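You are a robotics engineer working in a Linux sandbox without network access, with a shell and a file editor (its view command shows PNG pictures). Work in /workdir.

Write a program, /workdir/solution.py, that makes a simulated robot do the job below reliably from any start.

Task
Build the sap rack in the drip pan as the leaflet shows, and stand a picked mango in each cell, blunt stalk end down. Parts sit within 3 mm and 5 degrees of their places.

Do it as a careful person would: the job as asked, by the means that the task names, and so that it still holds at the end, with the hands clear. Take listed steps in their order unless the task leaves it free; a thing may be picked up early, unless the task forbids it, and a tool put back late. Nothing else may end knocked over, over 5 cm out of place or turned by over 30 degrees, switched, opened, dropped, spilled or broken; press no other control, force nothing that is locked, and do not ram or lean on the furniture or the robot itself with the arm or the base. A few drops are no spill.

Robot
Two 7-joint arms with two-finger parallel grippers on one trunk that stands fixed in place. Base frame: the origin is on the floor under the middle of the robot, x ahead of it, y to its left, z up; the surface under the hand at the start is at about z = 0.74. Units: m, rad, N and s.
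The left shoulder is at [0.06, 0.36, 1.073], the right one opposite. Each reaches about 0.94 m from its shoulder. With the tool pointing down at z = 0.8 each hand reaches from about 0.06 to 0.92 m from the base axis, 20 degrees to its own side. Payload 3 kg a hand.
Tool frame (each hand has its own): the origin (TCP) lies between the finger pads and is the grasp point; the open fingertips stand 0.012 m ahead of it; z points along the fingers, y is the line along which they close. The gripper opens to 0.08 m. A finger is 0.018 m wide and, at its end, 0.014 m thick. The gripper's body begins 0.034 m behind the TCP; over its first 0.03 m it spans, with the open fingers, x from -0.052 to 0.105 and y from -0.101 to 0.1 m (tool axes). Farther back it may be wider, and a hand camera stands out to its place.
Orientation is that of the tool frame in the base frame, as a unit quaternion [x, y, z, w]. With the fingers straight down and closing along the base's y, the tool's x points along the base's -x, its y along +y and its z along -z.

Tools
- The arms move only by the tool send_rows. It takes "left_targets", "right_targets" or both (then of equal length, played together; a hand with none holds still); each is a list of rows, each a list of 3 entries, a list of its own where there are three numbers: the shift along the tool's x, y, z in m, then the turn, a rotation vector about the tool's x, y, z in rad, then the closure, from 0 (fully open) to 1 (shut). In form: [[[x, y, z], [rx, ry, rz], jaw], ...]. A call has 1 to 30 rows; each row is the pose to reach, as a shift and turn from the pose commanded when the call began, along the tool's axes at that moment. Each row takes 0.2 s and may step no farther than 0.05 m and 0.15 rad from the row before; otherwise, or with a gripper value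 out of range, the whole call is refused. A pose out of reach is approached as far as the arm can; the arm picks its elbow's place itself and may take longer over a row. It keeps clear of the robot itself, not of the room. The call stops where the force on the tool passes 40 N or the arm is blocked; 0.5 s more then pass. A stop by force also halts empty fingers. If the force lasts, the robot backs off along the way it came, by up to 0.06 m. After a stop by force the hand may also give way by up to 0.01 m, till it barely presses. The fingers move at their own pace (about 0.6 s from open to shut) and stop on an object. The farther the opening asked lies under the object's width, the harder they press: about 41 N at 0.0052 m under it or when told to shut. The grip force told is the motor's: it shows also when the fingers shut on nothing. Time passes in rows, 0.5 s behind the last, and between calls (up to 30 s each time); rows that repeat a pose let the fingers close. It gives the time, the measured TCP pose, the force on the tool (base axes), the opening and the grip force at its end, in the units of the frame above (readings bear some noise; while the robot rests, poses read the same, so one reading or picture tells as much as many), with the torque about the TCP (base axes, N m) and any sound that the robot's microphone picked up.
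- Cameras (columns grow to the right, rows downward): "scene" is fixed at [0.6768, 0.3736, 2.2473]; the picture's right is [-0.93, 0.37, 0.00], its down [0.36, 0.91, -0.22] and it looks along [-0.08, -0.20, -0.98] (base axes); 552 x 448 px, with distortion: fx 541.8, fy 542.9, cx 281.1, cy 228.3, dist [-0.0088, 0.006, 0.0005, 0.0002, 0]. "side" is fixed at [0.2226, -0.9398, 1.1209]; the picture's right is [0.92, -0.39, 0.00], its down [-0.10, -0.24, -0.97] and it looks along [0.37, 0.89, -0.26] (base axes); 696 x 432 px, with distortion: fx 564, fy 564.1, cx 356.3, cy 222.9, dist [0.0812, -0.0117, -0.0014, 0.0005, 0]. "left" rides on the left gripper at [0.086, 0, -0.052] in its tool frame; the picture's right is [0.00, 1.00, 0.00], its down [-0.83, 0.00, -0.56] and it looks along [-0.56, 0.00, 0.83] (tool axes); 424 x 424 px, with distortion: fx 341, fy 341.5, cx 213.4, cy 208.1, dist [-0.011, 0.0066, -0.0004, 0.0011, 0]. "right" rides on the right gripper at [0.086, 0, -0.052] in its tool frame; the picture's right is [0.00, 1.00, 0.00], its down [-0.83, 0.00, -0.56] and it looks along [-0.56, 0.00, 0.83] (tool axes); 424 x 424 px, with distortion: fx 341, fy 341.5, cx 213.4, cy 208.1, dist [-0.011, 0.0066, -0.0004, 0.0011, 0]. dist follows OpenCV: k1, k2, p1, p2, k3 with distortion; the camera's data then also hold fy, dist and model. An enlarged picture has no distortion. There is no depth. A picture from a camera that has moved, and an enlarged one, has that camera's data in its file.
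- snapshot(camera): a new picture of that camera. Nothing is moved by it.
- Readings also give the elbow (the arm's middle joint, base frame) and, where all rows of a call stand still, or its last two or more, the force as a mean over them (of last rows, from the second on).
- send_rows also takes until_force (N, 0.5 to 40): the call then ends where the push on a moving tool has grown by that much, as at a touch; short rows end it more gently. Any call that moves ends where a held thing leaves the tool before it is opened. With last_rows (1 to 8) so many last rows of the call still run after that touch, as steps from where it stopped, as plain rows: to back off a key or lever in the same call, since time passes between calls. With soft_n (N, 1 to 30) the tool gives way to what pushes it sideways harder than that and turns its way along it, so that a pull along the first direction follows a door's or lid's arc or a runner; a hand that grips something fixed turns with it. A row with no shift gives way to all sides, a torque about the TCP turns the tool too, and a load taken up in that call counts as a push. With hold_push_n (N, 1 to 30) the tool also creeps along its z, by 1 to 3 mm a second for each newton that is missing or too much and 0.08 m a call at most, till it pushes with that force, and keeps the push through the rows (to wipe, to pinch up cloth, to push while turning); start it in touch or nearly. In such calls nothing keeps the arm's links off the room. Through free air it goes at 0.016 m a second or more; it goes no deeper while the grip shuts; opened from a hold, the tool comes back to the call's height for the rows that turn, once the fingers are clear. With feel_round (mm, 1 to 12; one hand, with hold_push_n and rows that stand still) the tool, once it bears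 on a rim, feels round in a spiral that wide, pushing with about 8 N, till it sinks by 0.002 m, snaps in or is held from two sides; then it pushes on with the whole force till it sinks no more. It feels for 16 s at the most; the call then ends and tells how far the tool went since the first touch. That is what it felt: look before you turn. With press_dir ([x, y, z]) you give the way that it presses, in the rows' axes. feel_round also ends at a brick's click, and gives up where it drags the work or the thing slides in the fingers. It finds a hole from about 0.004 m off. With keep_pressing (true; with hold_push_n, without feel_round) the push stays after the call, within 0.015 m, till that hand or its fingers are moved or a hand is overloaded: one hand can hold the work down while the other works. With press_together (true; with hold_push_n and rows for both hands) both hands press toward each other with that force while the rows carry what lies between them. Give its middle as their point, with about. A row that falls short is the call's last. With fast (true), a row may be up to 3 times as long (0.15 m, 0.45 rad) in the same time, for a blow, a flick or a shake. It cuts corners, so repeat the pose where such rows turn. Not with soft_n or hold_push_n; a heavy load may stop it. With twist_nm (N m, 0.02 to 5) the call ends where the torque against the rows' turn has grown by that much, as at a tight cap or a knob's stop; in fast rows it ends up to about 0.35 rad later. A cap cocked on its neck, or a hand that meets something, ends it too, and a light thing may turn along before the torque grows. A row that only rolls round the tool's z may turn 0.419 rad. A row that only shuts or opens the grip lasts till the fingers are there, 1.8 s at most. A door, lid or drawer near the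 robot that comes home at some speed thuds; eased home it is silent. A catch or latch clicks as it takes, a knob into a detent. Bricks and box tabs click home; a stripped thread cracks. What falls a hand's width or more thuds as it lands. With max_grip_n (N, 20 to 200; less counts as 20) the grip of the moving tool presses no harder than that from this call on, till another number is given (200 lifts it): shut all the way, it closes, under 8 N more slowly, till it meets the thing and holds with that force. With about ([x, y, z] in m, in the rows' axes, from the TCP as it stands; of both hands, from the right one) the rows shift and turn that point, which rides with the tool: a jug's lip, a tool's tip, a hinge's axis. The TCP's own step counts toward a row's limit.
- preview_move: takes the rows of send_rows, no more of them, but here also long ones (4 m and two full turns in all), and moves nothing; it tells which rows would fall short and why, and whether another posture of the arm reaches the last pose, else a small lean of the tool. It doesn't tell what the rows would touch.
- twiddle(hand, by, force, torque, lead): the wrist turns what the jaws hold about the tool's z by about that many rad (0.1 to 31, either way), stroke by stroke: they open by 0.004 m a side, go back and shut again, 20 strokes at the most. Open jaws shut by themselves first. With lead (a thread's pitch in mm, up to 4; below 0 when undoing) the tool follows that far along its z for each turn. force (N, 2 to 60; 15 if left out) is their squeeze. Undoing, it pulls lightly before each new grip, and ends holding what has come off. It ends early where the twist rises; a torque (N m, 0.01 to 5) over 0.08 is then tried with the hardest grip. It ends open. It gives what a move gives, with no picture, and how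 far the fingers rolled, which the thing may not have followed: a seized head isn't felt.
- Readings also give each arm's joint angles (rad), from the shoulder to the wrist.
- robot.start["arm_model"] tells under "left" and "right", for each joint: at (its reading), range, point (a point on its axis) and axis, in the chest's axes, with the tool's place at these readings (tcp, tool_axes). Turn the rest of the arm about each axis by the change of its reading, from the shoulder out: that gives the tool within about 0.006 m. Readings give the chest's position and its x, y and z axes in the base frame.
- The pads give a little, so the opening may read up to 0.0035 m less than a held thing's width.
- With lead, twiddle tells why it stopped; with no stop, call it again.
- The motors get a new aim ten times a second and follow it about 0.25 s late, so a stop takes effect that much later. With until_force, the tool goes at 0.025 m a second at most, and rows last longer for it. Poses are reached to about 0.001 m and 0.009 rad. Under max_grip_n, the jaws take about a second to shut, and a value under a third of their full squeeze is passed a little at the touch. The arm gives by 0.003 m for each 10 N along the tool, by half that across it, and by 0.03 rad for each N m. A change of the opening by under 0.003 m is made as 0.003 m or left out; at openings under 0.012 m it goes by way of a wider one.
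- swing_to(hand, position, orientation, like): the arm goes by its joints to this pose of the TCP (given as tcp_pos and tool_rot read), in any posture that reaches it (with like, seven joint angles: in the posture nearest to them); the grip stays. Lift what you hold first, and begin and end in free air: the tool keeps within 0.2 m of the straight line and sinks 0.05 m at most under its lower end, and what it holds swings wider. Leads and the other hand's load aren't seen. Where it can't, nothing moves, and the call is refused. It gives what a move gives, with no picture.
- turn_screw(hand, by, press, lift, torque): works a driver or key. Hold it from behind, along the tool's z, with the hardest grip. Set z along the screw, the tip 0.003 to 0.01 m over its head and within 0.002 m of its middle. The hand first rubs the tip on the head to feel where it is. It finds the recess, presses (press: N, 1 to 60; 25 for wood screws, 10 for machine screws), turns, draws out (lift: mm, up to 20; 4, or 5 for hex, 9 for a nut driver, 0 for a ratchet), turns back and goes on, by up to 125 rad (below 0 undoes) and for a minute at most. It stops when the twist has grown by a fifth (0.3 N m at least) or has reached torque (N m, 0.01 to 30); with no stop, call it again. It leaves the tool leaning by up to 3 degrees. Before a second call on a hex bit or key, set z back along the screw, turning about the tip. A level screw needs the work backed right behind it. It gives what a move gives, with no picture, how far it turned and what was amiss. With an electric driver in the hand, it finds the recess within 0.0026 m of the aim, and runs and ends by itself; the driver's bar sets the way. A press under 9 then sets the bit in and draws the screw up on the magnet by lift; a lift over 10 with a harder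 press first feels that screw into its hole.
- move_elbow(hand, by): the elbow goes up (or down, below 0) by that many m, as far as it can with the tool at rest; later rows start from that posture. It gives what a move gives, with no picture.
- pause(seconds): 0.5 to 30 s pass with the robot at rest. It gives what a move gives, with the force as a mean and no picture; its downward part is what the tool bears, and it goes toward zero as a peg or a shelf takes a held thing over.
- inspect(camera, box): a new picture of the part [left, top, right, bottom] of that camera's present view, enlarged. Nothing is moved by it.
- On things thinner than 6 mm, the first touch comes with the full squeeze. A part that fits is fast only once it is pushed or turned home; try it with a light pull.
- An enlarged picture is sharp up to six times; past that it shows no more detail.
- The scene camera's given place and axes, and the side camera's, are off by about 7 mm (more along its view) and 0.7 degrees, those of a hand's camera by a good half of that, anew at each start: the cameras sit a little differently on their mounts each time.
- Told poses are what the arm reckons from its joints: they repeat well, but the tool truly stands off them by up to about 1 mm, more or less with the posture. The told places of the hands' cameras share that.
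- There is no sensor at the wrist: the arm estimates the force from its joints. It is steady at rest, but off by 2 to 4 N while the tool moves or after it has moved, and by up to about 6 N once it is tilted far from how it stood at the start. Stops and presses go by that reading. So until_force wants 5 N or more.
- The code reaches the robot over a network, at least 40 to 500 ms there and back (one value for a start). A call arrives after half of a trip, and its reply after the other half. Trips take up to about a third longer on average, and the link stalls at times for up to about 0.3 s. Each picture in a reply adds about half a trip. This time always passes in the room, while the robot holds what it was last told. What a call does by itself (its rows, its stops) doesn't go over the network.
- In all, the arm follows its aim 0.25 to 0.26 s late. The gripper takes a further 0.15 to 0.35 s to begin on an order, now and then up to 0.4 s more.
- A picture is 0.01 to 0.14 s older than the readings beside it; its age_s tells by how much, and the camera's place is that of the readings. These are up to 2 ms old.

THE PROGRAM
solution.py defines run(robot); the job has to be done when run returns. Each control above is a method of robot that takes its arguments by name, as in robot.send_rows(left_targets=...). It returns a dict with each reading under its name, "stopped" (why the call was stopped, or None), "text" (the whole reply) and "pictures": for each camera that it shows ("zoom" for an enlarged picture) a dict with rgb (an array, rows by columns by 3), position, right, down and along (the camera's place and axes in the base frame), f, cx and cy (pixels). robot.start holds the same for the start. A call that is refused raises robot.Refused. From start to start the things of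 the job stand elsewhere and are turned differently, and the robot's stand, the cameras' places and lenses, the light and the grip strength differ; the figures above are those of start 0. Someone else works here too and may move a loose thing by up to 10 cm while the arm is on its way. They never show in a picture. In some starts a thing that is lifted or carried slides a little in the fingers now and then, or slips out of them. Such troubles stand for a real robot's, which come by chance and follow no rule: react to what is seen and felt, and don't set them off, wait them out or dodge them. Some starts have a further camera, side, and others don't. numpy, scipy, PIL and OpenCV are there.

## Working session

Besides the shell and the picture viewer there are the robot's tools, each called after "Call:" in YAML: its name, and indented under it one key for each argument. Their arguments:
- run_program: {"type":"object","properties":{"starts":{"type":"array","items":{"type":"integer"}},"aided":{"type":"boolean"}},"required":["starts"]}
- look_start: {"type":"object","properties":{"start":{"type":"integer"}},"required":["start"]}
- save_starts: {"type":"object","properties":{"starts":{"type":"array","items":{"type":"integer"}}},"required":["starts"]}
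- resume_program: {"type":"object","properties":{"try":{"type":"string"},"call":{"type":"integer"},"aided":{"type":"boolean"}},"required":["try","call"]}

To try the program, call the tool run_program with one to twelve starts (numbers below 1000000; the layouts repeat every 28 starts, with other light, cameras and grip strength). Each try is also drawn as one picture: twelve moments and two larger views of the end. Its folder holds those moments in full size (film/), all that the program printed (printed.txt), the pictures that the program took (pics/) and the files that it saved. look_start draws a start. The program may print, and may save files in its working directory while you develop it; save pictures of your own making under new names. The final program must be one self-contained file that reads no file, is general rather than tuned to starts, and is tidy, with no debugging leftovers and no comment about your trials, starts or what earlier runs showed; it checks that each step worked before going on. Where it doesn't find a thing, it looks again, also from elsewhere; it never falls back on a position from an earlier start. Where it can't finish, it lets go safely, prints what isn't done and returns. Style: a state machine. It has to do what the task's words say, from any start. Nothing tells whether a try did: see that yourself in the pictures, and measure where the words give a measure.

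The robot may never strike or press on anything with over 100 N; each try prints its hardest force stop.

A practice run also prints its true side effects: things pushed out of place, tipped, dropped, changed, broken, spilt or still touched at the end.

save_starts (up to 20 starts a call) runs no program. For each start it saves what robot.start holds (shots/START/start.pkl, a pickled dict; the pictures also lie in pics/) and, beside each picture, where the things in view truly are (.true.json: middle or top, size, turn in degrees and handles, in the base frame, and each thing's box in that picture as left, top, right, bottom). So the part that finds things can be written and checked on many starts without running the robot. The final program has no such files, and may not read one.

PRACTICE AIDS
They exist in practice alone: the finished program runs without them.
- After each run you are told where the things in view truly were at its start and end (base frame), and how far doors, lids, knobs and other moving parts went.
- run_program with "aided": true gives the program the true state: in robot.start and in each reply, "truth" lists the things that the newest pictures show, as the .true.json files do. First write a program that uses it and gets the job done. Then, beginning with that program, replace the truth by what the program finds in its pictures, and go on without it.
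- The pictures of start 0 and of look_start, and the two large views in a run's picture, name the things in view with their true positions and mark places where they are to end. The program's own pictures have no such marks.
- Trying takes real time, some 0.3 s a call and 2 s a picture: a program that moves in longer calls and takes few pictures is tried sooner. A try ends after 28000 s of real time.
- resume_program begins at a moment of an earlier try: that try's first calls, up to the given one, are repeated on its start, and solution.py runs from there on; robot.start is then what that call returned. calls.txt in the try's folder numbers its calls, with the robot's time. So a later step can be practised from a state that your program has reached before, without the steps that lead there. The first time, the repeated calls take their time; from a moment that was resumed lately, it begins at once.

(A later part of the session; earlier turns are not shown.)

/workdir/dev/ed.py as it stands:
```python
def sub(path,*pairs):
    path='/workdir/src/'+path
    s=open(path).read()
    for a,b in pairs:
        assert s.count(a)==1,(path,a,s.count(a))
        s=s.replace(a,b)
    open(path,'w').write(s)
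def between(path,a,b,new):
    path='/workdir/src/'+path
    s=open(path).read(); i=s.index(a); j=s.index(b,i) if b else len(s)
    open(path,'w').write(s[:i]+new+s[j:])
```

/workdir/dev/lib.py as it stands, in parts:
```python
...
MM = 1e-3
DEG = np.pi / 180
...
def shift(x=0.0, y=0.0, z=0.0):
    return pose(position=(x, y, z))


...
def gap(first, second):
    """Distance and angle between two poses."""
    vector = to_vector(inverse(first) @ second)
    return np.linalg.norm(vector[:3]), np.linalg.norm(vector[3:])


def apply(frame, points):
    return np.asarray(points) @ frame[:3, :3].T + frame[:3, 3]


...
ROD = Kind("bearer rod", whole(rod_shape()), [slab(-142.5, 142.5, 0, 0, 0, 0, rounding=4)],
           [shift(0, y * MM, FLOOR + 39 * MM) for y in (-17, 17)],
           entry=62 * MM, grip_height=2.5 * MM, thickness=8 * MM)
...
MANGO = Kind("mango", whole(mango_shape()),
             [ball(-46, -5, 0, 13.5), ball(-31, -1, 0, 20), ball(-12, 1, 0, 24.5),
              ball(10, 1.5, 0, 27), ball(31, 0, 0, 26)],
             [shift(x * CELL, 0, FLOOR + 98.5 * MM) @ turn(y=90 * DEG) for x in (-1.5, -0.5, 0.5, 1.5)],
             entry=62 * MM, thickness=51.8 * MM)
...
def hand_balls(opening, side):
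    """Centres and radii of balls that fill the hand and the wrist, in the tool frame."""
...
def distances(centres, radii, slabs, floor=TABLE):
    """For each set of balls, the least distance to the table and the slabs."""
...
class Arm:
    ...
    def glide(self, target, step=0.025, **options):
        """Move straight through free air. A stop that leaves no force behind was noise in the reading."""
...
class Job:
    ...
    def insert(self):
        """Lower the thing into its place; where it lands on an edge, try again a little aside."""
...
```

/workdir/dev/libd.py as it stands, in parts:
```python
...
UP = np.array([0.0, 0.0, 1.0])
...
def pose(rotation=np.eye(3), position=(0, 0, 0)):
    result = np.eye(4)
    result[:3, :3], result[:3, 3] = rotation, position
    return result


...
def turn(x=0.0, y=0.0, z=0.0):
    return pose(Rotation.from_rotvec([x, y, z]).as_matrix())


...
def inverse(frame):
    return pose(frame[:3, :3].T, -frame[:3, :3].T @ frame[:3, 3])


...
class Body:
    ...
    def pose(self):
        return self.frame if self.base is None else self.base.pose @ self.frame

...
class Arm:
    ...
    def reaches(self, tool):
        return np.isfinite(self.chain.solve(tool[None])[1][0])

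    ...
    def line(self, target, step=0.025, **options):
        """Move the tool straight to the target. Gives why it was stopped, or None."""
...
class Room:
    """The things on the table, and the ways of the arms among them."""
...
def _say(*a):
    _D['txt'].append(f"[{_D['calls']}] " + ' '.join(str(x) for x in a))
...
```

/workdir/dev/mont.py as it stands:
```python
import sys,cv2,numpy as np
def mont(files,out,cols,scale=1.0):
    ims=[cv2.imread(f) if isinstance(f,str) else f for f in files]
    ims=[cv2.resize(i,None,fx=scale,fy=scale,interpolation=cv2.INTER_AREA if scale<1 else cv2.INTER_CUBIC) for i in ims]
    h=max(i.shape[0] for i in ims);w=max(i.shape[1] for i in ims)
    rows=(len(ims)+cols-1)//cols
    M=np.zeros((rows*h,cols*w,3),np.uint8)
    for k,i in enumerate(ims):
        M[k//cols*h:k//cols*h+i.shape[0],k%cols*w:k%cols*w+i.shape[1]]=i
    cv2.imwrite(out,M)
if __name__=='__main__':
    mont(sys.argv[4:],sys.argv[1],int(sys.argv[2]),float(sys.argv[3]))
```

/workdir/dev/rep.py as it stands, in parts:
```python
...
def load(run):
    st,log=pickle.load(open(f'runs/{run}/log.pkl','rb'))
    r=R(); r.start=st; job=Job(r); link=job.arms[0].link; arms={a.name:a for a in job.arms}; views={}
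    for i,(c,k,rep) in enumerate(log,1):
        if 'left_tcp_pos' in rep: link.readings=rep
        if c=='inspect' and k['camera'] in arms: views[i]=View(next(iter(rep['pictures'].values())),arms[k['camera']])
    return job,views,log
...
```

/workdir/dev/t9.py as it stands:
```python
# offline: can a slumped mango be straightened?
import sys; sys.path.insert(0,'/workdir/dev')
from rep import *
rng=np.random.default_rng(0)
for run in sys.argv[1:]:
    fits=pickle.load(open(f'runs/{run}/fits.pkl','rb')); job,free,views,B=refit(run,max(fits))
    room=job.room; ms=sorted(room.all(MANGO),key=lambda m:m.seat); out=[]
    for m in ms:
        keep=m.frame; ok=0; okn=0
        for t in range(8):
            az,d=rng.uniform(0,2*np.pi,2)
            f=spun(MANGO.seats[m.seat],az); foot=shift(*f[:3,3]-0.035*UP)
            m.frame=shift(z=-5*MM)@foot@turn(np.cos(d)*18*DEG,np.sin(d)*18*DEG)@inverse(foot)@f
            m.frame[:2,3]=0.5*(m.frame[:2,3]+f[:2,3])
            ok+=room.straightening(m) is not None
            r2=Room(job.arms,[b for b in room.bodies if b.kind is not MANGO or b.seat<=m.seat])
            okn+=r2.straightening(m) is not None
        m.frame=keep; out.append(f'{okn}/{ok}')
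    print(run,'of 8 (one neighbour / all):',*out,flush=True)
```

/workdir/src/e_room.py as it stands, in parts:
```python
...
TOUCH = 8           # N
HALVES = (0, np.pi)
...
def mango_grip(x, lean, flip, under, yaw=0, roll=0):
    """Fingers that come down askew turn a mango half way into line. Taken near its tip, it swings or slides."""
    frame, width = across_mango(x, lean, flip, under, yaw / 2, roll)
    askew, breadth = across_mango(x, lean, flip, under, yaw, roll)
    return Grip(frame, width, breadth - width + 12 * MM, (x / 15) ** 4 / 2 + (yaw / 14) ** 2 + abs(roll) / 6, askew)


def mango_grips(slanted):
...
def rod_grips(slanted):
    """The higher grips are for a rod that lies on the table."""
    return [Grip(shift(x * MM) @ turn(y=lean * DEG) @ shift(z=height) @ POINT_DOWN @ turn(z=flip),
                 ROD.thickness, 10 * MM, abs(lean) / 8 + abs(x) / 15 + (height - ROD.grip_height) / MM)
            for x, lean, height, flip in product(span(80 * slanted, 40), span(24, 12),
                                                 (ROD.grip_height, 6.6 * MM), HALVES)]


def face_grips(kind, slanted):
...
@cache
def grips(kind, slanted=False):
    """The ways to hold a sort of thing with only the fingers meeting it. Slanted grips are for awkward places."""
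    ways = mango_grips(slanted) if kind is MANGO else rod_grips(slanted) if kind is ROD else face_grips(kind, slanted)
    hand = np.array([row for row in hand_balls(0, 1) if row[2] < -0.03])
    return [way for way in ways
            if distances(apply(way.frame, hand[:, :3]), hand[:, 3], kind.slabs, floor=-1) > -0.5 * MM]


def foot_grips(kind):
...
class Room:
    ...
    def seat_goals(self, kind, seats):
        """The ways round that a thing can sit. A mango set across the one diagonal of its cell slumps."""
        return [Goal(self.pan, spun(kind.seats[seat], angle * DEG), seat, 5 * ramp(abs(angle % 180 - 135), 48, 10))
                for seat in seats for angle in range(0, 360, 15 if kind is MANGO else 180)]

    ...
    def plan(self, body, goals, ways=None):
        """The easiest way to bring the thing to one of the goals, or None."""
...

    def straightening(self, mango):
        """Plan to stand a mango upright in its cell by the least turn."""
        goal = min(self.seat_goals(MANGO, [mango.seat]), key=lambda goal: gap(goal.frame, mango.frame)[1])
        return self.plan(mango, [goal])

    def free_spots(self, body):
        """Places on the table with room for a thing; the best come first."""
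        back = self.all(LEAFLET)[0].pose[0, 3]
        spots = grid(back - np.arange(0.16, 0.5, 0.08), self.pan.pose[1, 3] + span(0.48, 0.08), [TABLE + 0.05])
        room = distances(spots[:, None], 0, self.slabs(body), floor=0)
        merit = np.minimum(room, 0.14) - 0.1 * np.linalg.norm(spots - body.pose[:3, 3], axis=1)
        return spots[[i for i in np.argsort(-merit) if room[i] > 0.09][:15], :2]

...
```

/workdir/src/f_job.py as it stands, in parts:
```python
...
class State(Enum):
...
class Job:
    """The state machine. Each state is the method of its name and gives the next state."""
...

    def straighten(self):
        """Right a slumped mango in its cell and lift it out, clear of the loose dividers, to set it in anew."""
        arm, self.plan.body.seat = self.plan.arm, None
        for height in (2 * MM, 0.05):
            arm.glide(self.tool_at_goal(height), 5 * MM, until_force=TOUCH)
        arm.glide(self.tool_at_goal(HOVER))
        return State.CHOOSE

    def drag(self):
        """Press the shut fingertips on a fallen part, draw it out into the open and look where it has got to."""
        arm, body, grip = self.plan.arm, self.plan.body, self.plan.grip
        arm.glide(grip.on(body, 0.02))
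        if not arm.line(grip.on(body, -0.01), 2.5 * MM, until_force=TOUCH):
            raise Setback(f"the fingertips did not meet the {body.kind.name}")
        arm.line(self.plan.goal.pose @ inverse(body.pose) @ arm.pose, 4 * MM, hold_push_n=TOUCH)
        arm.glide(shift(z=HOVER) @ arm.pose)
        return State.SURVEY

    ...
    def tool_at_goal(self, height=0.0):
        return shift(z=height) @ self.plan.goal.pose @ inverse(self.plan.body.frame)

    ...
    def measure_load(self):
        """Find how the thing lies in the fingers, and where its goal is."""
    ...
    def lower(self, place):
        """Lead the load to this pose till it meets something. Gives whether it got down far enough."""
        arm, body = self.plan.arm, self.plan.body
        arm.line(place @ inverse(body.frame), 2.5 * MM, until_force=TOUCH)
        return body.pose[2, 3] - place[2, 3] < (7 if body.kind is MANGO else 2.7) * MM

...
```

```bash
cd /workdir/dev; python3 - <<'EOF'
from ed import *
between('e_room.py','    def straightening(self, mango):','    def free_spots(self, body):',
'''    def straightening(self, mango):
        """Plan to turn a mango upright within its cell, by a short way."""
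        turns = [(gap(goal.frame, mango.frame)[1], goal) for goal in self.seat_goals(MANGO, [mango.seat])]
        return self.plan(mango, [replace(goal, cost=goal.cost + 3 * angle) for angle, goal in turns if angle < 42 * DEG],
                         tip_grips())

''')
sub('e_room.py',
('''@cache
def grips(kind, slanted=False):
    """The ways to hold a sort of thing with only the fingers meeting it. Slanted grips are for awkward places."""
    ways = mango_grips(slanted) if kind is MANGO else rod_grips(slanted) if kind is ROD else face_grips(kind, slanted)
    hand = np.array([row for row in hand_balls(0, 1) if row[2] < -0.03])
    return [way for way in ways
            if distances(apply(way.frame, hand[:, :3]), hand[:, 3], kind.slabs, floor=-1) > -0.5 * MM]
''','''def by_fingers(kind, ways):
    """Those of the grips in which only the fingers meet the thing."""
    hand = np.array([row for row in hand_balls(0, 1) if row[2] < -0.03])
    return [way for way in ways
            if distances(apply(way.frame, hand[:, :3]), hand[:, 3], kind.slabs, floor=-1) > -0.5 * MM]


@cache
def grips(kind, slanted=False):
    """The ways to hold a sort of thing. Slanted grips are for awkward places."""
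    ways = mango_grips(slanted) if kind is MANGO else rod_grips(slanted) if kind is ROD else face_grips(kind, slanted)
    return by_fingers(kind, ways)


@cache
def tip_grips():
    """The ways to take a mango that stands deep in its cell. They serve to turn it, not to carry it."""
    return by_fingers(MANGO, [replace(mango_grip(x, lean, flip, under), cost=(-20 - x) / 5) for x, lean, flip, under
                              in product((-20, -26, -32), (0, 20, 38, 48, 60), HALVES, HALVES)])
'''))
between('f_job.py','    def straighten(self):','    def drag(self):',
'''    def straighten(self):
        """Turn a slumped mango upright within its cell, and let it down on the rods again."""
        arm, self.plan.body.seat, self.watching = self.plan.arm, None, False
        arm.glide(self.tool_at_goal(), 5 * MM, until_force=TOUCH)
        self.lower(shift(z=-0.7 * MM) @ self.plan.goal.pose)
        return State.RELEASE

''')
EOF
cd ..; grep -n "def release" -A14 src/f_job.py | head -5; grep -h "mango in pan" runs/048_*/debug.txt | awk '{gsub(/[\[\]]/,""); if ($NF<=4) print $7}' | sort -n | awk '{a[NR]=$1} END{print a[1],a[int(NR/2)],a[NR]}'
```

```text
555:    def release(self):
556-        """Open the fingers and draw them straight up."""
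557-        arm, body, goal = self.plan.arm, self.plan.body, self.plan.goal
558-        body.rebase(goal.base)
559-        body.seat = goal.seat
97.88 100.1 103.54
```

```bash
cd /workdir/dev; python3 - <<'EOF'
from ed import *
sub('f_job.py',
('''        """Turn a slumped mango upright within its cell, and let it down on the rods again."""
        arm, self.plan.body.seat, self.watching = self.plan.arm, None, False
        arm.glide(self.tool_at_goal(), 5 * MM, until_force=TOUCH)
        self.lower(shift(z=-0.7 * MM) @ self.plan.goal.pose)
''','''        """Turn a slumped mango upright within its cell. Drawn out aslant, it would take a divider along."""
        self.plan.body.seat, self.watching = None, False
        self.plan.arm.glide(self.tool_at_goal(-2 * MM), 5 * MM, until_force=TOUCH)
'''))
EOF
cd ..; ./build.sh debug; cat > dev/sab2.py <<'EOF'


# ---- practice only: let every mango fall into its cell at a bad azimuth, tilted
_ins0, _goals0 = Job.insert, Room.seat_goals
_rng = np.random.default_rng(int(_time.time()))
_Z = dict(bad=True)
def _goals(self, kind, seats):
    g = _goals0(self, kind, seats)
    return [replace(x, cost=(5 - x.cost) * 0.4) for x in g] if kind is MANGO and _Z['bad'] else g
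Room.seat_goals = _goals
_str0 = Room.straightening
def _str(self, mango):
    _Z['bad'] = False; p = _str0(self, mango); _Z['bad'] = True
    _say('NOTE slumped', mango.seat, f'{np.degrees(np.arccos(-mango.frame[2, 0])):.0f}', 'no way' if p is None else '')
    return p
Room.straightening = _str
def _ins(self):
    arm, body = self.plan.arm, self.plan.body
    if body.kind is not MANGO: return _ins0(self)
    arm.glide(self.tool_at_goal(0.07)); self.measure_load()
    d = _rng.uniform(0, 2 * np.pi); foot = shift(*self.plan.goal.pose[:3, 3] - 0.04 * UP)
    t = shift(z=0.04) @ foot @ turn(7 * DEG * np.cos(d), 7 * DEG * np.sin(d)) @ inverse(foot) @ self.tool_at_goal()
    arm.line(t if arm.reaches(t) else self.tool_at_goal(0.04), 5 * MM, until_force=TOUCH)
    return State.RELEASE
Job.insert = _ins
Job.MOST_LEAN = 9 * DEG
EOF
cat dev/libd.py dev/sab2.py > solution.py; python3 dev/t9.py 048_start48 048_start50 & python3 dev/t9.py 048_start52 048_start53; wait; awk 'length>120' src/*.py
```

```text
048_start48 of 8 (one neighbour / all): 8/6 8/7 7/7 8/8
048_start52 of 8 (one neighbour / all): 8/7 8/7 7/7 8/8
048_start53 of 8 (one neighbour / all): 8/8 7/7 5/5 6/6
048_start50 of 8 (one neighbour / all): 8/6 8/7 8/8 7/7
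        return self.plan(mango, [replace(goal, cost=goal.cost + 3 * angle) for angle, goal in turns if angle < 42 * DEG],
```

Call:
run_program:
  starts: [168,170,172,175,179,183]
  aided: true

```text
start 168: the program ran to its end; ended at 1655 s after 919 calls; force stops 0; side effects: none; picture: runs/050_start168/film.png
truly, at the start (base frame, m): drip pan middle [0.527, 0.002, 0.753], turned 78.0 degrees; end plate middle [0.5, -0.352, 0.795], turned 35.0 degrees; end plate middle [0.524, -0.386, 0.795], turned 35.0 degrees; cell divider middle [0.428, -0.249, 0.766], turned 35.0 degrees; cell divider middle [0.452, -0.283, 0.766], turned 35.0 degrees; cell divider middle [0.476, -0.318, 0.766], turned 35.0 degrees; bearer rod middle [0.566, 0.362, 0.761], turned -88.0 degrees; side rail middle [0.65, 0.365, 0.766], turned -88.0 degrees; bearer rod middle [0.608, 0.364, 0.761], turned -88.0 degrees; side rail middle [0.692, 0.367, 0.766], turned -88.0 degrees; picked mango middle [0.695, -0.232, 0.763], turned 1.0 degrees; picked mango middle [0.677, -0.324, 0.763], turned -5.0 degrees; picked mango middle [0.732, -0.422, 0.763], turned 17.0 degrees; picked mango middle [0.688, 0.05, 0.763], turned -91.0 degrees; plate stand middle [0.476, -0.318, 0.75], turned -55.0 degrees; rail rest middle [0.629, 0.364, 0.751], turned -88.0 degrees
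truly, at the end (base frame, m): drip pan middle [0.526, 0.002, 0.753], turned 78.0 degrees; end plate middle [0.497, -0.133, 0.792], turned -12.0 degrees; end plate middle [0.556, 0.137, 0.792], turned 168.0 degrees; cell divider middle [0.527, 0.003, 0.822], turned 168.0 degrees; cell divider middle [0.542, 0.07, 0.822], turned 168.0 degrees; cell divider middle [0.512, -0.065, 0.822], turned 168.0 degrees; bearer rod middle [0.509, 0.006, 0.784], turned -102.0 degrees; side rail middle [0.561, -0.005, 0.821], turned -102.0 degrees; bearer rod middle [0.544, -0.002, 0.784], turned -102.0 degrees; side rail middle [0.493, 0.01, 0.822], turned -102.0 degrees; picked mango middle [0.514, -0.025, 0.836], turned -79.0 degrees; picked mango middle [0.51, -0.106, 0.839], turned 142.0 degrees; picked mango middle [0.621, -0.051, 0.766], turned 27.0 degrees; picked mango middle [0.541, 0.105, 0.839], turned 5.0 degrees
check: the mango is not seen in its place
check: the mango is not seen in its place
check: the mango is not seen in its place
choose: there is no way to bring the next mango to the rack
choose: there is no way to bring the next mango to the rack
choose: there is no way to bring the next mango to the rack
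choose: there is no way to bring the next mango to the rack
choose: there is no way to bring the next mango to the rack
choose: there is no way to bring the next mango to the rack
choose: there is no way to bring the next mango to the rack
choose: there is no way to bring the next mango to the rack
choose: there is no way to bring the next mango to the rack
choose: there is no way to bring the next mango to the rack
Not seen in place: mango.

start 170: the program ran to its end; ended at 1607 s after 808 calls; force stops 0; side effects: none; picture: runs/050_start170/film.png
truly, at the start (base frame, m): drip pan middle [0.496, 0.1, 0.753], turned -13.0 degrees; end plate middle [0.457, -0.175, 0.795], turned -5.0 degrees; end plate middle [0.453, -0.217, 0.795], turned -5.0 degrees; cell divider middle [0.469, -0.05, 0.766], turned -5.0 degrees; cell divider middle [0.465, -0.091, 0.766], turned -5.0 degrees; cell divider middle [0.461, -0.133, 0.766], turned -5.0 degrees; bearer rod middle [0.596, 0.447, 0.761], turned -105.0 degrees; side rail middle [0.678, 0.425, 0.766], turned -105.0 degrees; bearer rod middle [0.637, 0.436, 0.761], turned -105.0 degrees; side rail middle [0.718, 0.414, 0.766], turned -105.0 degrees; picked mango middle [0.622, -0.168, 0.763], turned -9.0 degrees; picked mango middle [0.785, -0.269, 0.763], turned 12.0 degrees; picked mango middle [0.558, -0.324, 0.763], turned 10.0 degrees; picked mango middle [0.74, 0.088, 0.763], turned -86.0 degrees; rail rest middle [0.657, 0.43, 0.751], turned -105.0 degrees; plate stand middle [0.461, -0.133, 0.75], turned -95.0 degrees
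truly, at the end (base frame, m): drip pan middle [0.496, 0.1, 0.753], turned -13.0 degrees; end plate middle [0.631, 0.068, 0.792], turned 77.0 degrees; end plate middle [0.362, 0.132, 0.792], turned 77.0 degrees; cell divider middle [0.563, 0.084, 0.822], turned 77.0 degrees; cell divider middle [0.496, 0.1, 0.822], turned 77.0 degrees; cell divider middle [0.429, 0.116, 0.822], turned 77.0 degrees; bearer rod middle [0.501, 0.117, 0.784], turned -13.0 degrees; side rail middle [0.504, 0.134, 0.822], turned -13.0 degrees; bearer rod middle [0.492, 0.083, 0.784], turned -13.0 degrees; side rail middle [0.489, 0.067, 0.821], turned -13.0 degrees; picked mango middle [0.466, 0.109, 0.839], turned 97.0 degrees; picked mango middle [0.599, 0.082, 0.841], turned -52.0 degrees; picked mango middle [0.536, 0.097, 0.835], turned -174.0 degrees; picked mango middle [0.394, 0.133, 0.839], turned -62.0 degrees
check: the mango is not seen in its place
check: the mango is not seen in its place
check: the mango is not seen in its place
choose: there is no way to bring the next mango to the rack
choose: there is no way to bring the next mango to the rack
choose: there is no way to bring the next mango to the rack
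choose: there is no way to bring the next mango to the rack
choose: there is no way to bring the next mango to the rack
The rack is built and the mangoes stand in it.

start 172: the program ran to its end; ended at 1273 s after 764 calls; force stops 0; side effects: none; picture: runs/050_start172/film.png
truly, at the start (base frame, m): drip pan middle [0.422, -0.014, 0.753], turned 146.0 degrees; end plate middle [0.459, -0.385, 0.795], turned -28.0 degrees; end plate middle [0.439, -0.422, 0.795], turned -28.0 degrees; cell divider middle [0.519, -0.275, 0.766], turned -28.0 degrees; cell divider middle [0.499, -0.312, 0.766], turned -28.0 degrees; cell divider middle [0.479, -0.349, 0.766], turned -28.0 degrees; bearer rod middle [0.444, 0.32, 0.761], turned -62.0 degrees; side rail middle [0.518, 0.36, 0.766], turned -62.0 degrees; bearer rod middle [0.481, 0.34, 0.761], turned -62.0 degrees; side rail middle [0.555, 0.38, 0.766], turned -62.0 degrees; picked mango middle [0.712, -0.219, 0.763], turned -8.0 degrees; picked mango middle [0.683, -0.317, 0.763], turned -15.0 degrees; picked mango middle [0.667, -0.435, 0.763], turned 11.0 degrees; picked mango middle [0.7, -0.098, 0.763], turned -81.0 degrees; plate stand middle [0.479, -0.349, 0.75], turned -118.0 degrees; rail rest middle [0.5, 0.35, 0.751], turned -62.0 degrees
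truly, at the end (base frame, m): drip pan middle [0.422, -0.014, 0.753], turned 146.0 degrees; end plate middle [0.307, 0.063, 0.792], turned 56.0 degrees; end plate middle [0.537, -0.091, 0.792], turned 56.0 degrees; cell divider middle [0.422, -0.014, 0.822], turned 56.0 degrees; cell divider middle [0.48, -0.052, 0.822], turned 56.0 degrees; cell divider middle [0.365, 0.024, 0.822], turned 56.0 degrees; bearer rod middle [0.432, 0.0, 0.784], turned -34.0 degrees; side rail middle [0.403, -0.043, 0.822], turned -34.0 degrees; bearer rod middle [0.412, -0.028, 0.784], turned -34.0 degrees; side rail middle [0.442, 0.015, 0.822], turned -34.0 degrees; picked mango middle [0.517, -0.071, 0.841], turned -152.0 degrees; picked mango middle [0.453, -0.026, 0.839], turned -97.0 degrees; picked mango middle [0.398, 0.011, 0.839], turned -104.0 degrees; picked mango middle [0.336, 0.036, 0.838], turned 69.0 degrees
check: the mango is not seen in its place
approach: the mango is not where it was
approach: the mango is not where it was
approach: the mango is not where it was
check: the mango is not seen in its place
check: the mango is not seen in its place
The rack is built and the mangoes stand in it.

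start 175: the program ran to its end; ended at 1105 s after 739 calls; force stops 0; side effects: none; picture: runs/050_start175/film.png
truly, at the start (base frame, m): drip pan middle [0.468, 0.022, 0.753], turned -153.0 degrees; end plate middle [0.468, -0.321, 0.795], turned -28.0 degrees; end plate middle [0.449, -0.358, 0.795], turned -28.0 degrees; cell divider middle [0.528, -0.211, 0.766], turned -28.0 degrees; cell divider middle [0.508, -0.248, 0.766], turned -28.0 degrees; cell divider middle [0.488, -0.284, 0.766], turned -28.0 degrees; bearer rod middle [0.445, 0.321, 0.761], turned -82.0 degrees; side rail middle [0.529, 0.333, 0.766], turned -82.0 degrees; bearer rod middle [0.487, 0.327, 0.761], turned -82.0 degrees; side rail middle [0.571, 0.339, 0.766], turned -82.0 degrees; picked mango middle [0.73, -0.141, 0.763], turned 20.0 degrees; picked mango middle [0.783, -0.28, 0.763], turned -4.0 degrees; picked mango middle [0.721, -0.377, 0.763], turned -13.0 degrees; picked mango middle [0.717, 0.092, 0.763], turned -72.0 degrees; plate stand middle [0.488, -0.284, 0.75], turned -118.0 degrees; rail rest middle [0.508, 0.33, 0.751], turned -82.0 degrees
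truly, at the end (base frame, m): drip pan middle [0.468, 0.022, 0.753], turned -153.0 degrees; end plate middle [0.345, -0.039, 0.792], turned 117.0 degrees; end plate middle [0.591, 0.085, 0.792], turned 117.0 degrees; cell divider middle [0.406, -0.008, 0.822], turned -64.0 degrees; cell divider middle [0.468, 0.023, 0.822], turned 116.0 degrees; cell divider middle [0.529, 0.054, 0.822], turned 117.0 degrees; bearer rod middle [0.475, 0.007, 0.784], turned -153.0 degrees; side rail middle [0.453, 0.054, 0.822], turned -153.0 degrees; bearer rod middle [0.459, 0.038, 0.784], turned -153.0 degrees; side rail middle [0.483, -0.008, 0.821], turned -153.0 degrees; picked mango middle [0.494, 0.043, 0.84], turned -38.0 degrees; picked mango middle [0.563, 0.078, 0.84], turned -92.0 degrees; picked mango middle [0.437, 0.016, 0.835], turned -121.0 degrees; picked mango middle [0.372, -0.017, 0.839], turned -53.0 degrees
check: the mango is not seen in its place
approach: the mango is not where it was
check: the mango is not seen in its place
check: the mango is not seen in its place
The rack is built and the mangoes stand in it.

start 179: the program ran to its end; ended at 1467 s after 763 calls; force stops 0; side effects: none; picture: runs/050_start179/film.png
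truly, at the start (base frame, m): drip pan middle [0.467, 0.12, 0.753], turned 162.0 degrees; end plate middle [0.479, -0.209, 0.795], turned 4.0 degrees; end plate middle [0.482, -0.251, 0.795], turned 4.0 degrees; cell divider middle [0.471, -0.083, 0.766], turned 4.0 degrees; cell divider middle [0.473, -0.125, 0.766], turned 4.0 degrees; cell divider middle [0.476, -0.167, 0.766], turned 4.0 degrees; bearer rod middle [0.542, 0.478, 0.761], turned -112.0 degrees; side rail middle [0.621, 0.446, 0.766], turned -112.0 degrees; bearer rod middle [0.581, 0.462, 0.761], turned -112.0 degrees; side rail middle [0.659, 0.43, 0.766], turned -112.0 degrees; picked mango middle [0.643, -0.076, 0.763], turned 3.0 degrees; picked mango middle [0.713, -0.182, 0.763], turned 26.0 degrees; picked mango middle [0.584, -0.357, 0.763], turned -13.0 degrees; picked mango middle [0.732, 0.159, 0.763], turned -108.0 degrees; plate stand middle [0.476, -0.167, 0.75], turned -86.0 degrees; rail rest middle [0.601, 0.454, 0.751], turned -112.0 degrees
truly, at the end (base frame, m): drip pan middle [0.467, 0.12, 0.753], turned 162.0 degrees; end plate middle [0.599, 0.079, 0.792], turned 72.0 degrees; end plate middle [0.336, 0.163, 0.792], turned -108.0 degrees; cell divider middle [0.534, 0.099, 0.822], turned 72.0 degrees; cell divider middle [0.402, 0.142, 0.822], turned 72.0 degrees; cell divider middle [0.468, 0.121, 0.822], turned 72.0 degrees; bearer rod middle [0.473, 0.138, 0.784], turned -18.0 degrees; side rail middle [0.478, 0.154, 0.822], turned -18.0 degrees; bearer rod middle [0.463, 0.104, 0.784], turned -18.0 degrees; side rail middle [0.457, 0.088, 0.821], turned -18.0 degrees; picked mango middle [0.502, 0.117, 0.839], turned -117.0 degrees; picked mango middle [0.574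, 0.094, 0.839], turned -146.0 degrees; picked mango middle [0.441, 0.137, 0.839], turned -135.0 degrees; picked mango middle [0.372, 0.153, 0.838], turned -164.0 degrees
check: the mango is not seen in its place
check: the mango is not seen in its place
check: the mango is not seen in its place
check: the mango is not seen in its place
choose: there is no way to bring the next mango to the rack
The rack is built and the mangoes stand in it.

start 183: the program ran to its end; ended at 1002 s after 670 calls; force stops 0; side effects: none; picture: runs/050_start183/film.png
truly, at the start (base frame, m): drip pan middle [0.57, 0.044, 0.753], turned 156.0 degrees; end plate middle [0.617, -0.297, 0.795], turned 25.0 degrees; end plate middle [0.635, -0.335, 0.795], turned 25.0 degrees; cell divider middle [0.564, -0.183, 0.766], turned 25.0 degrees; cell divider middle [0.582, -0.221, 0.766], turned 25.0 degrees; cell divider middle [0.6, -0.259, 0.766], turned 25.0 degrees; bearer rod middle [0.705, 0.336, 0.761], turned -75.0 degrees; side rail middle [0.787, 0.359, 0.766], turned -75.0 degrees; bearer rod middle [0.746, 0.347, 0.761], turned -75.0 degrees; side rail middle [0.827, 0.37, 0.766], turned -75.0 degrees; picked mango middle [0.8, -0.192, 0.763], turned -29.0 degrees; picked mango middle [0.82, -0.305, 0.763], turned 0.0 degrees; picked mango middle [0.883, -0.413, 0.763], turned 25.0 degrees; picked mango middle [0.831, 0.019, 0.763], turned -80.0 degrees; plate stand middle [0.6, -0.259, 0.75], turned -65.0 degrees; rail rest middle [0.766, 0.353, 0.751], turned -75.0 degrees
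truly, at the end (base frame, m): drip pan middle [0.57, 0.044, 0.753], turned 156.0 degrees; end plate middle [0.444, 0.101, 0.792], turned 66.0 degrees; end plate middle [0.697, -0.011, 0.792], turned 66.0 degrees; cell divider middle [0.507, 0.072, 0.822], turned 66.0 degrees; cell divider middle [0.57, 0.045, 0.822], turned 66.0 degrees; cell divider middle [0.633, 0.017, 0.822], turned 66.0 degrees; bearer rod middle [0.578, 0.061, 0.784], turned -24.0 degrees; side rail middle [0.556, 0.013, 0.822], turned -24.0 degrees; bearer rod middle [0.564, 0.028, 0.784], turned -24.0 degrees; side rail middle [0.585, 0.076, 0.822], turned -24.0 degrees; picked mango middle [0.603, 0.038, 0.84], turned -75.0 degrees; picked mango middle [0.543, 0.064, 0.839], turned -116.0 degrees; picked mango middle [0.673, 0.006, 0.839], turned -158.0 degrees; picked mango middle [0.468, 0.081, 0.837], turned 16.0 degrees
check: the mango is not seen in its place
check: the mango is not seen in its place
check: the mango is not seen in its place
The rack is built and the mangoes stand in it.
```

```bash
cd /workdir; for s in 168 170; do echo "--- $s"; awk '/plan .* mango/{f=1} f' runs/050_start$s/debug.txt | grep -E "plan |NOTE|SETBACK|SEAT mango|mango in pan|TRUTH|   mango" | cut -c1-150 | sed 's/TRUTH.*divider/TRUTH/' | head -70; done
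```

```text
--- 168
[41] plan right mango seat None cost 1.0 lean 0 x 0 camx 1.0 az 146 [ 0.7   0.38  0.36  2.11 -0.25  0.58 -2.97]
[66] plan right end plate seat 0 cost 0.3 lean 0 x 0 camx -1.0 az 0 [ 0.36 -0.    0.12  2.39 -0.    0.75  0.69]
[108] plan right end plate seat 1 cost 0.4 lean 0 x 0 camx -1.0 az 180 [ 0.65  0.59  0.17  1.53 -0.11  1.04 -2.08]
[151] plan left bearer rod seat 1 cost 0.3 lean 0 x 0 camx -1.0 az -90 [ 0.49  0.28  0.18  2.13 -0.08  0.73 -1.06]
[193] plan left bearer rod seat 0 cost 1.6 lean 0 x 0 camx -1.0 az -90 [ 0.49  0.36  0.16  2.01 -0.08  0.78 -1.08]
[234] plan left side rail seat 0 cost 0.2 lean 0 x 0 camx -1.0 az -90 [ 0.49  0.34  0.15  1.91 -0.06  0.9  -1.11]
[273] plan left side rail seat 1 cost 0.3 lean 0 x 0 camx -1.0 az -90 [ 0.49  0.17  0.19  2.16 -0.04  0.82 -1.07]
[312] plan right cell divider seat 0 cost 0.6 lean 0 x 0 camx -1.0 az 180 [ 0.37  0.12  0.21  2.22 -0.03  0.8  -2.33]
[352] plan left cell divider seat 1 cost 0.7 lean 0 x 0 camx 1.0 az 180 [ 0.52  0.25  0.14  2.05 -0.05  0.85  0.48]
[392] plan left cell divider seat 2 cost 0.7 lean 0 x 0 camx 1.0 az 180 [ 0.42  0.18  0.12  2.15 -0.03  0.82  0.36]
[432] plan right mango seat 0 cost 4.1 lean 26 x -15 camx 0.9 az 45 [ 0.44  0.77  0.13  1.23 -0.05  2.26 -3.19]
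[470] mango in pan [-106.7    -4.19  142.2 ] axis [ 0.07  0.09 -0.99] lean 7
[470] plan right mango seat 1 cost 5.4 lean 26 x -15 camx 0.9 az 30 [ 0.43  0.98  0.16  0.89  0.22  2.35 -2.85]
[507] SETBACK the mango is not seen in its place
[534]    mango 0 [ 507.72 -104.07  881.63] 128.8 up -0.0
[534]    mango None [354.68 163.21 763.44] 57.3 up 1.0
[534]    mango None [ 730.97 -421.42  763.31] 15.6 up 1.0
[534]    mango None [523.59 -76.95 763.69] 75.7 up 1.0
[534] plan right mango seat 1 cost 4.6 lean 48 x -15 camx 0.7 az 45 [ 0.47  0.63  0.16  1.37  0.02  1.88 -3.12]
[576] SETBACK the mango is not seen in its place
[605] SEAT mango 1 [ 9.46  8.89 -9.31] [ 3.53 86.94]
[605]    mango 0 [ 508.37 -102.6   881.98] 130.6 up -0.0
[605]    mango None [354.14 162.31 763.18] 56.6 up 1.0
[605]    mango None [618.28 -50.85 763.17] 28.7 up 1.0
[605]    mango 1 [514.18 -21.09 833.92] -17.4 up -0.1
[605] plan left mango seat 3 cost 1.9 lean 48 x -15 camx 0.7 az 45 [ 0.17  0.42  0.16  1.74  0.44  1.55 -2.35]
[642] SETBACK the mango is not seen in its place
[671] SEAT mango 1 [  7.94   6.53 -11.06] [ 5.16 88.  ]
[671] SEAT mango 3 [-1.56  7.51 -4.06] [ 2.43 66.42]
[671]    mango 0 [ 508.37 -102.51  882.38] 131.7 up -0.0
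[671]    mango 1 [516.13 -22.82 832.48] 1.4 up -0.1
[671]    mango None [617.97 -52.16 763.28] 30.1 up 1.0
[671]    mango 3 [542.   104.61 839.16] 105.9 up -0.0
[671] SETBACK there is no way to bring the next mango to the rack
[697] SEAT mango 1 [  8.19   5.95 -11.1 ] [ 5.74 86.1 ]
[697] SEAT mango 3 [-1.66 11.6  -8.93] [ 6.16 73.34]
[697]    mango 0 [ 507.98 -102.58  882.4 ] 131.4 up -0.0
[697]    mango 1 [516.53 -22.74 832.43] 4.3 up -0.1
[697]    mango 3 [537.25 103.96 834.23] -111.2 up 0.0
[697]    mango None [618.95 -51.26 763.44] 25.2 up 1.0
[697] SETBACK there is no way to bring the next mango to the rack
[725] SEAT mango 1 [  8.19   6.15 -10.99] [ 5.3 83.8]
[725] SEAT mango 3 [-2.61 10.36 -4.5 ] [ 1.32 74.43]
[725]    mango 0 [ 508.2  -102.79  882.5 ] 131.0 up -0.0
[725]    mango 1 [516.59 -22.87 832.67] 5.6 up -0.1
[725]    mango 3 [538.78 103.48 838.87] -46.6 up 0.0
[725]    mango None [618.14 -52.82 763.41] 31.1 up 1.0
[725] SETBACK there is no way to bring the next mango to the rack
[753] SEAT mango 1 [  7.97   6.28 -11.02] [ 3.97 75.6 ]
[753] SEAT mango 3 [-2.24  8.39 -4.31] [ 6.88 59.28]
[753]    mango 0 [ 508.37 -102.7   882.57] 131.3 up -0.0
[753]    mango 1 [516.35 -22.97 832.71] 7.2 up -0.1
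[753]    mango 3 [541.53 103.66 839.16] -0.5 up 0.1
[753]    mango None [617.98 -50.99 763.23] 30.7 up 1.0
[753] SETBACK there is no way to bring the next mango to the rack
[779] SEAT mango 1 [  8.15   6.18 -10.6 ] [ 4.58 75.82]
[779] SEAT mango 3 [-1.9   8.4  -4.38] [ 7.52 56.87]
[779]    mango 0 [ 508.33 -102.63  882.61] 131.7 up -0.0
[779]    mango 1 [516.41 -22.58 833.06] 22.9 up -0.1
[779]    mango 3 [541.45 104.08 838.89] 1.4 up 0.1
[779]    mango None [615.56 -52.34 763.61] 31.6 up 1.0
[779] SETBACK there is no way to bring the next mango to the rack
[807] SEAT mango 1 [  7.96   5.72 -10.37] [ 4.83 75.8 ]
[807] SEAT mango 3 [-2.05  8.35 -3.94] [ 7.63 56.4 ]
[807]    mango 0 [ 508.2  -102.71  882.49] 131.3 up -0.0
[807]    mango 1 [516.91 -23.08 833.25] 10.1 up -0.1
[807]    mango 3 [541.68 103.82 839.37] 1.4 up 0.1
[807]    mango None [617.93 -52.63 763.41] 30.2 up 1.0
[807] SETBACK there is no way to bring the next mango to the rack
[835] SEAT mango 1 [  7.9    6.09 -10.62] [ 4.18 73.98]
--- 170
[40] plan left mango seat None cost 0.6 lean -20 x 0 camx -0.9 az 150 [-0.23  0.11 -0.13  2.41  0.27  0.8   0.57]
[63] plan right end plate seat 0 cost 0.4 lean 0 x 0 camx -1.0 az 0 [ 0.56  0.62  0.11  1.47 -0.07  1.06 -0.65]
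[107] plan right end plate seat 1 cost 0.5 lean 0 x 0 camx -1.0 az 0 [ 0.77  0.23  0.26  2.09 -0.08  0.84 -0.27]
[151] plan left bearer rod seat 0 cost 0.3 lean 0 x 0 camx -1.0 az -90 [ 0.38  0.11  0.12  2.38 -0.01  0.65  0.28]
[188] plan left bearer rod seat 1 cost 1.4 lean 0 x 0 camx -1.0 az -90 [ 0.43  0.13  0.14  2.35 -0.02  0.66  0.35]
[223] plan left side rail seat 0 cost 0.3 lean 0 x 0 camx -1.0 az -90 [0.34 0.01 0.13 2.37 0.   0.77 0.23]
[261] plan left side rail seat 1 cost 0.4 lean 0 x 0 camx -1.0 az -90 [ 0.45  0.06  0.15  2.29 -0.01  0.79  0.37]
[299] plan left cell divider seat 0 cost 0.4 lean 0 x 0 camx 1.0 az 0 [ 0.36  0.21  0.14  2.09 -0.04  0.84 -1.27]
[339] plan left cell divider seat 1 cost 0.5 lean 0 x 0 camx 1.0 az 0 [ 0.36  0.03  0.18  2.33 -0.01  0.77 -1.26]
[378] plan right cell divider seat 2 cost 0.5 lean 0 x 0 camx -1.0 az 0 [ 0.7   0.29  0.22  1.99 -0.08  0.87 -0.37]
[417] plan left mango seat 3 cost 2.7 lean 48 x -15 camx 0.7 az -135 [ 0.56  0.12  0.19  2.14 -0.27  1.59 -3.28]
[454] SETBACK the mango is not seen in its place
[478] SEAT mango 3 [ 4.81 -7.1  -4.52] [ 8.61 59.31]
[478]    mango None [ 558.27 -324.8   763.24] 10.0 up 1.0
[478]    mango None [ 785.15 -268.74  763.31] 11.2 up 1.0
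[478]    mango None [ 623.27 -168.42  763.42] -8.9 up 1.0
[478]    mango 3 [393.76 131.5  839.22] -67.8 up 0.1
[478] plan left mango seat 2 cost 2.9 lean 26 x -15 camx 0.9 az -135 [ 0.61  0.55  0.13  1.61 -0.38  2.07 -3.33]
[516] SETBACK the mango is not seen in its place
[542] SEAT mango 3 [ 4.87 -7.18 -4.4 ] [ 8.63 58.12]
[542] SEAT mango 2 [ 0.8  -0.02 -2.68] [ 6.37 76.72]
[542]    mango 3 [393.66 132.15 839.38] -68.0 up 0.2
[542]    mango None [ 558.6  -324.67  763.33] 9.5 up 1.0
[542]    mango None [ 785.24 -268.26  763.18] 11.2 up 1.0
[542]    mango 2 [463.06 108.02 841.11] -54.8 up 0.1
[542] plan right mango seat 1 cost 4.9 lean 26 x -15 camx 0.9 az -135 [ 0.27  0.49  0.29  1.82  1.12  1.18 -2.29]
[586] SETBACK the mango is not seen in its place
[612] SEAT mango 3 [ 5.53 -7.31 -4.97] [ 8.61 58.52]
[612] SEAT mango 2 [ 4.87 -8.25 -4.61] [ 1.39 80.59]
[612]    mango 3 [393.75 132.19 838.9 ] -67.4 up 0.2
[612]    mango 2 [461.   118.14 838.87] 147.0 up -0.0
[612]    mango None [ 786.05 -269.13  763.15] 10.9 up 1.0
[612]    mango None [531.06  95.35 829.29] 32.6 up 0.2
[612] plan right mango seat 0 cost 4.5 lean 26 x -19 camx 0.9 az -120 [ 0.23  0.8   0.28  1.3   0.84  1.54 -2.21]
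[654] mango in pan [-99.2   -1.26 143.12] axis [-0.11  0.05 -0.99] lean 7
[654] SETBACK there is no way to bring the next mango to the rack
[678] SEAT mango 3 [ 5.93 -7.47 -5.2 ] [ 8.61 58.55]
[678] SEAT mango 2 [ 4.88 -8.78 -3.49] [ 1.22 64.82]
[678]    mango 3 [393.3  132.97 838.97] -67.5 up 0.2
[678]    mango 2 [461.04 119.34 840.17] 141.6 up -0.0
[678]    mango 0 [593.6   78.95 882.6 ] -41.8 up 0.1
[678]    mango None [533.68  96.37 834.94] -137.5 up -0.3
[678] SETBACK there is no way to bring the next mango to the rack
[703] SEAT mango 3 [ 5.98 -7.32 -5.47] [ 8.73 58.52]
[703] SEAT mango 2 [ 4.   -7.31 -3.71] [ 3.24 54.92]
[703]    mango 3 [393.53 132.44 838.73] -67.9 up 0.2
[703]    mango 2 [462.1  116.74 839.95] -79.7 up 0.1
[703]    mango 0 [593.93  78.54 882.5 ] -42.1 up 0.1
[703]    mango None [534.06  94.11 830.29] -143.1 up -0.4
[703] SETBACK there is no way to bring the next mango to the rack
[728] SEAT mango 3 [ 5.71 -7.12 -5.03] [ 8.96 57.84]
[728] SEAT mango 2 [ 3.26 -6.25 -3.19] [ 6.16 49.66]
[728]    mango 3 [393.72 132.39 839.42] -68.3 up 0.2
[728]    mango 2 [462.71 115.45 840.73] -74.1 up 0.1
[728]    mango 0 [593.96  78.95 882.63] -42.1 up 0.1
[728]    mango None [532.5   93.63 829.97] -142.3 up -0.4
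[728] SETBACK there is no way to bring the next mango to the rack
[751] SEAT mango 3 [ 5.36 -6.72 -5.07] [ 8.98 58.55]
[751] SEAT mango 2 [ 2.32 -4.47 -2.99] [10.03 44.12]
[751]    mango 3 [393.52 131.98 839.24] -68.8 up 0.2
[751]    mango 2 [462.99 113.12 840.85] -72.5 up 0.2
[751]    mango 0 [593.6   79.31 882.46] -42.3 up 0.1
[751]    mango None [532.66  97.11 848.03] -93.1 up 0.1
[751] NOTE slumped 2 10 
[751] plan right mango seat 2 cost 9.1 lean 60 x -26 camx 0.5 az -120 [ 0.5   0.29  0.26  1.93  0.56  0.97 -1.99]
[774] SEAT mango 2 [-1.6   1.6  -4.03] [ 1.85 39.6 ]
[774] mango in pan [32.42  0.05 99.49] axis [-0.   -0.03 -1.  ] lean 2
[774] SETBACK there is no way to bring the next mango to the rack
[800] SEAT mango 3 [ 5.88 -7.96 -4.52] [ 8.5  58.52]
[800] SEAT mango 2 [-1.12  0.54 -3.86] [ 4.35 39.81]
```

```bash
cd /workdir; for s in 168 170 172 175 179 183; do grep TRUTH runs/050_start$s/debug.txt | grep -o "mango [^;]*" | tr '\n' ';'; echo; grep "NOTE slumped" runs/050_start$s/debug.txt | tr '\n' ' '; grep -c "== straighten" runs/050_start$s/debug.txt; done
```

```text
mango [-29   6  96] y-157 t89 h131;mango [-109   -7   99] y64 t95 h132;mango [ -32 -104   26] y-51 t25 h77;mango [104   7  99] y-73 t83 h125;
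0
mango [-31   2  99] y110 t93 h121;mango [104   6 101] y-39 t80 h126;mango [40  6 95] y-161 t90 h130;mango [-107    9   99] y-49 t81 h126;
[751] NOTE slumped 2 10  [800] NOTE slumped 1 20 no way [800] NOTE slumped 1 20 no way 1
mango [-111   -6  101] y62 t91 h126;mango [-32  -7  99] y117 t83 h124;mango [34 -7 99] y110 t85 h125;mango [99  7 98] y-77 t102 h132;
[526] NOTE slumped 3 16  [559] NOTE slumped 3 19  0
mango [-33  -7 100] y115 t85 h123;mango [-110   -7  100] y61 t87 h129;mango [30 -9 95] y32 t83 h135;mango [103  -9  99] y100 t84 h125;
[536] NOTE slumped 1 12  [570] NOTE slumped 1 21  1
mango [-34  -8  99] y81 t87 h123;mango [-110   -8   99] y52 t89 h124;mango [30 -8 99] y63 t88 h124;mango [101  -2  98] y34 t89 h120;
[669] NOTE slumped 3 10  [691] NOTE slumped 0 11  [698] NOTE slumped 0 12  1
mango [-33  -8 100] y129 t84 h123;mango [33 -7 99] y88 t86 h125;mango [-110   -7   99] y46 t91 h124;mango [108   8  97] y-140 t88 h129;
0
```

```bash
cd /workdir; cat > dev/t11.py <<'EOF'
import sys; sys.path.insert(0,'/workdir/dev')
from rep import *
run='050_start168'
st,log=pickle.load(open(f'runs/{run}/log.pkl','rb'))
ins=[i for i,(c,k,r) in enumerate(log,1) if c=='inspect']
print([i for i in ins if 495<i<612])
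t=[t for t in log[ins[-1]-1][2]['truth'] if 'mango' in t['name']]
print(t[0])
sel=[i for i in ins if 500<i<535][-2:]+[i for i in ins if 570<i<606][-2:]+[i for i in ins if 640<i<672][-2:]
print(sel)
mont([np.ascontiguousarray(next(iter(log[i-1][2]['pictures'].values()))['rgb'][...,::-1]) for i in sel],'/tmp/m.png',3,1.1)
EOF
python3 dev/t11.py; awk '/^\[507\]/,/^\[534\] plan/' runs/050_start168/debug.txt | grep "fit.* mango" | cut -c1-140 | head -30
```

```text
[497, 498, 503, 504, 507, 512, 514, 516, 518, 522, 524, 526, 531, 534, 540, 542, 561, 562, 565, 566, 572, 573, 576, 581, 583, 585, 587, 591, 593, 595, 597, 602, 605, 609, 611]
{'name': 'picked mango', 'centre': [0.514, -0.025, 0.836], 'size': [0.118, 0.056, 0.05], 'yaw': -79.0, 'tilt': 89, 'foot_top_z': [0.77, 0.901]}
[531, 534, 602, 605, 667, 671]
[507] fit224 mango share 0.11 moved [ 0.57  0.52 -0.81  3.16  0.3  -0.03] at [514.17 -33.31 882.15] 29.8
[507] fit225 mango share 0.12 moved [ 0.23  0.31 -0.49  3.2   0.85  2.61] at [513.64 -33.13 881.87] 52.4
[507] fit226 mango share 0.23 moved [ 0.68  2.84 -1.37  0.27  1.57  3.74] at [522.9  -17.3  873.47] -140.6
[534] fit257 mango share 0.18 moved [ 0.98  0.36  0.92  0.12 -2.68  0.59] at [ 508.22 -103.18  880.69] 108.3
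[534] fit258 mango share 0.26 moved [ 0.19  0.59  0.06  1.54 -0.65  0.22] at [ 507.95 -102.63  880.57] 104.2
[534] fit259 mango share 0.28 moved [ 0.29  0.83  0.84 -1.99  1.17  0.76] at [524.05 -92.8  874.36] -150.6
[534] fit260 mango share 0.14 moved [-0.05 -0.07  0.26  0.3   1.16  1.5 ] at [514.73 -34.52 882.8 ] 44.9
[534] fit261 mango share 0.15 moved [-0.03 -0.13 -0.02  0.41  0.57  1.32] at [514.75 -34.66 882.82] 57.2
[534] fit262 mango share 0.22 moved [ 1.23 -0.55 -0.2   4.94  1.05 -0.49] at [524.43 -23.19 873.17] -130.6
[534] fit263 mango share 0.88 moved [ 1.01 -1.35 -0.17 -0.    0.08 -2.69] at [354.68 163.21 763.44] 57.3
[534] fit264 mango share 0.32 moved [-0.17  0.87  0.03 -0.   -0.01 -0.16] at [361.72 158.48 763.45] 65.5
[534] fit265 mango share 0.34 moved [ 1.25  0.5   0.06 -0.    0.04  0.97] at [364.69 157.71 763.7 ] -124.3
[534] fit266 mango share 0.41 moved [ 0.66 -0.88 -0.02 -0.    0.01 -2.85] at [357.43 166.   763.59] -117.1
[534] fit267 mango share 0.64 moved [-1.11 -0.13 -0.07  0.    0.05  0.3 ] at [ 730.97 -421.42  763.31] 15.6
[534] fit268 mango share 0.48 moved [-1.37 -0.05 -0.01 -0.    0.    1.22] at [ 730.65 -421.19  763.36] 8.8
[534] fit269 mango share 0.28 moved [ 0.78 -0.99 -0.01  0.   -0.01 -1.08] at [ 743.14 -420.08  763.58] -176.4
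[534] fit270 mango share 0.51 moved [ 0.18  0.57 -0.12  0.   -0.13  1.26] at [ 739.69 -416.49  763.64] -166.0
[534] fit271 mango share 0.20 moved [ 0.78 -0.84 -0.01 -0.   -0.    3.15] at [ 761.07 -412.34  763.58] -165.1
[534] fit272 mango share 0.28 moved [ 5.45  0.68  0.06 -0.    0.02 -1.33] at [ 756.54 -416.94  764.03] -172.2
[534] fit273 mango share 0.31 moved [-0.55  1.51  0.03 -0.    0.01  5.11] at [ 778.72 -427.57  763.47] -41.3
[534] fit274 mango share 0.22 moved [ 1.42 -1.16 -0.02  0.   -0.02 -3.34] at [ 787.72 -420.39  763.68] -16.6
[534] fit275 mango share 0.25 moved [ 3.4   2.07  0.   -0.   -0.   -1.67] at [551.56 -52.88 763.87] 94.8
[534] fit276 mango share 0.34 moved [-0.4  -0.66 -0.   -0.    0.   -4.04] at [553.49 -56.58 763.46] 111.1
[534] fit277 mango share 0.37 moved [-1.07 -0.68  0.01 -0.   -0.    2.11] at [525.72 -62.77 763.4 ] -107.9
[534] fit278 mango share 0.15 moved [-2.33  0.57 -0.01  0.   -0.   -0.22] at [530.69 -33.72 763.25] -120.4
[534] fit279 mango share 0.51 moved [ 1.78  1.75 -0.   -0.    0.01 -4.3 ] at [523.59 -76.95 763.69] 75.7
[534] fit280 mango share 0.49 moved [-2.03 -0.81  0.02 -0.   -0.02 -1.56] at [548.59 -85.14 763.26] 102.8
[534] fit281 mango share 0.38 moved [-3.13 -2.24 -0.    0.   -0.   -1.61] at [545.97 -68.65 763.16] -75.1
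[534] fit282 mango share 0.29 moved [-0.88  1.04 -0.02  0.   -0.01 -2.39] at [544.45 -53.76 763.43] -113.5
```

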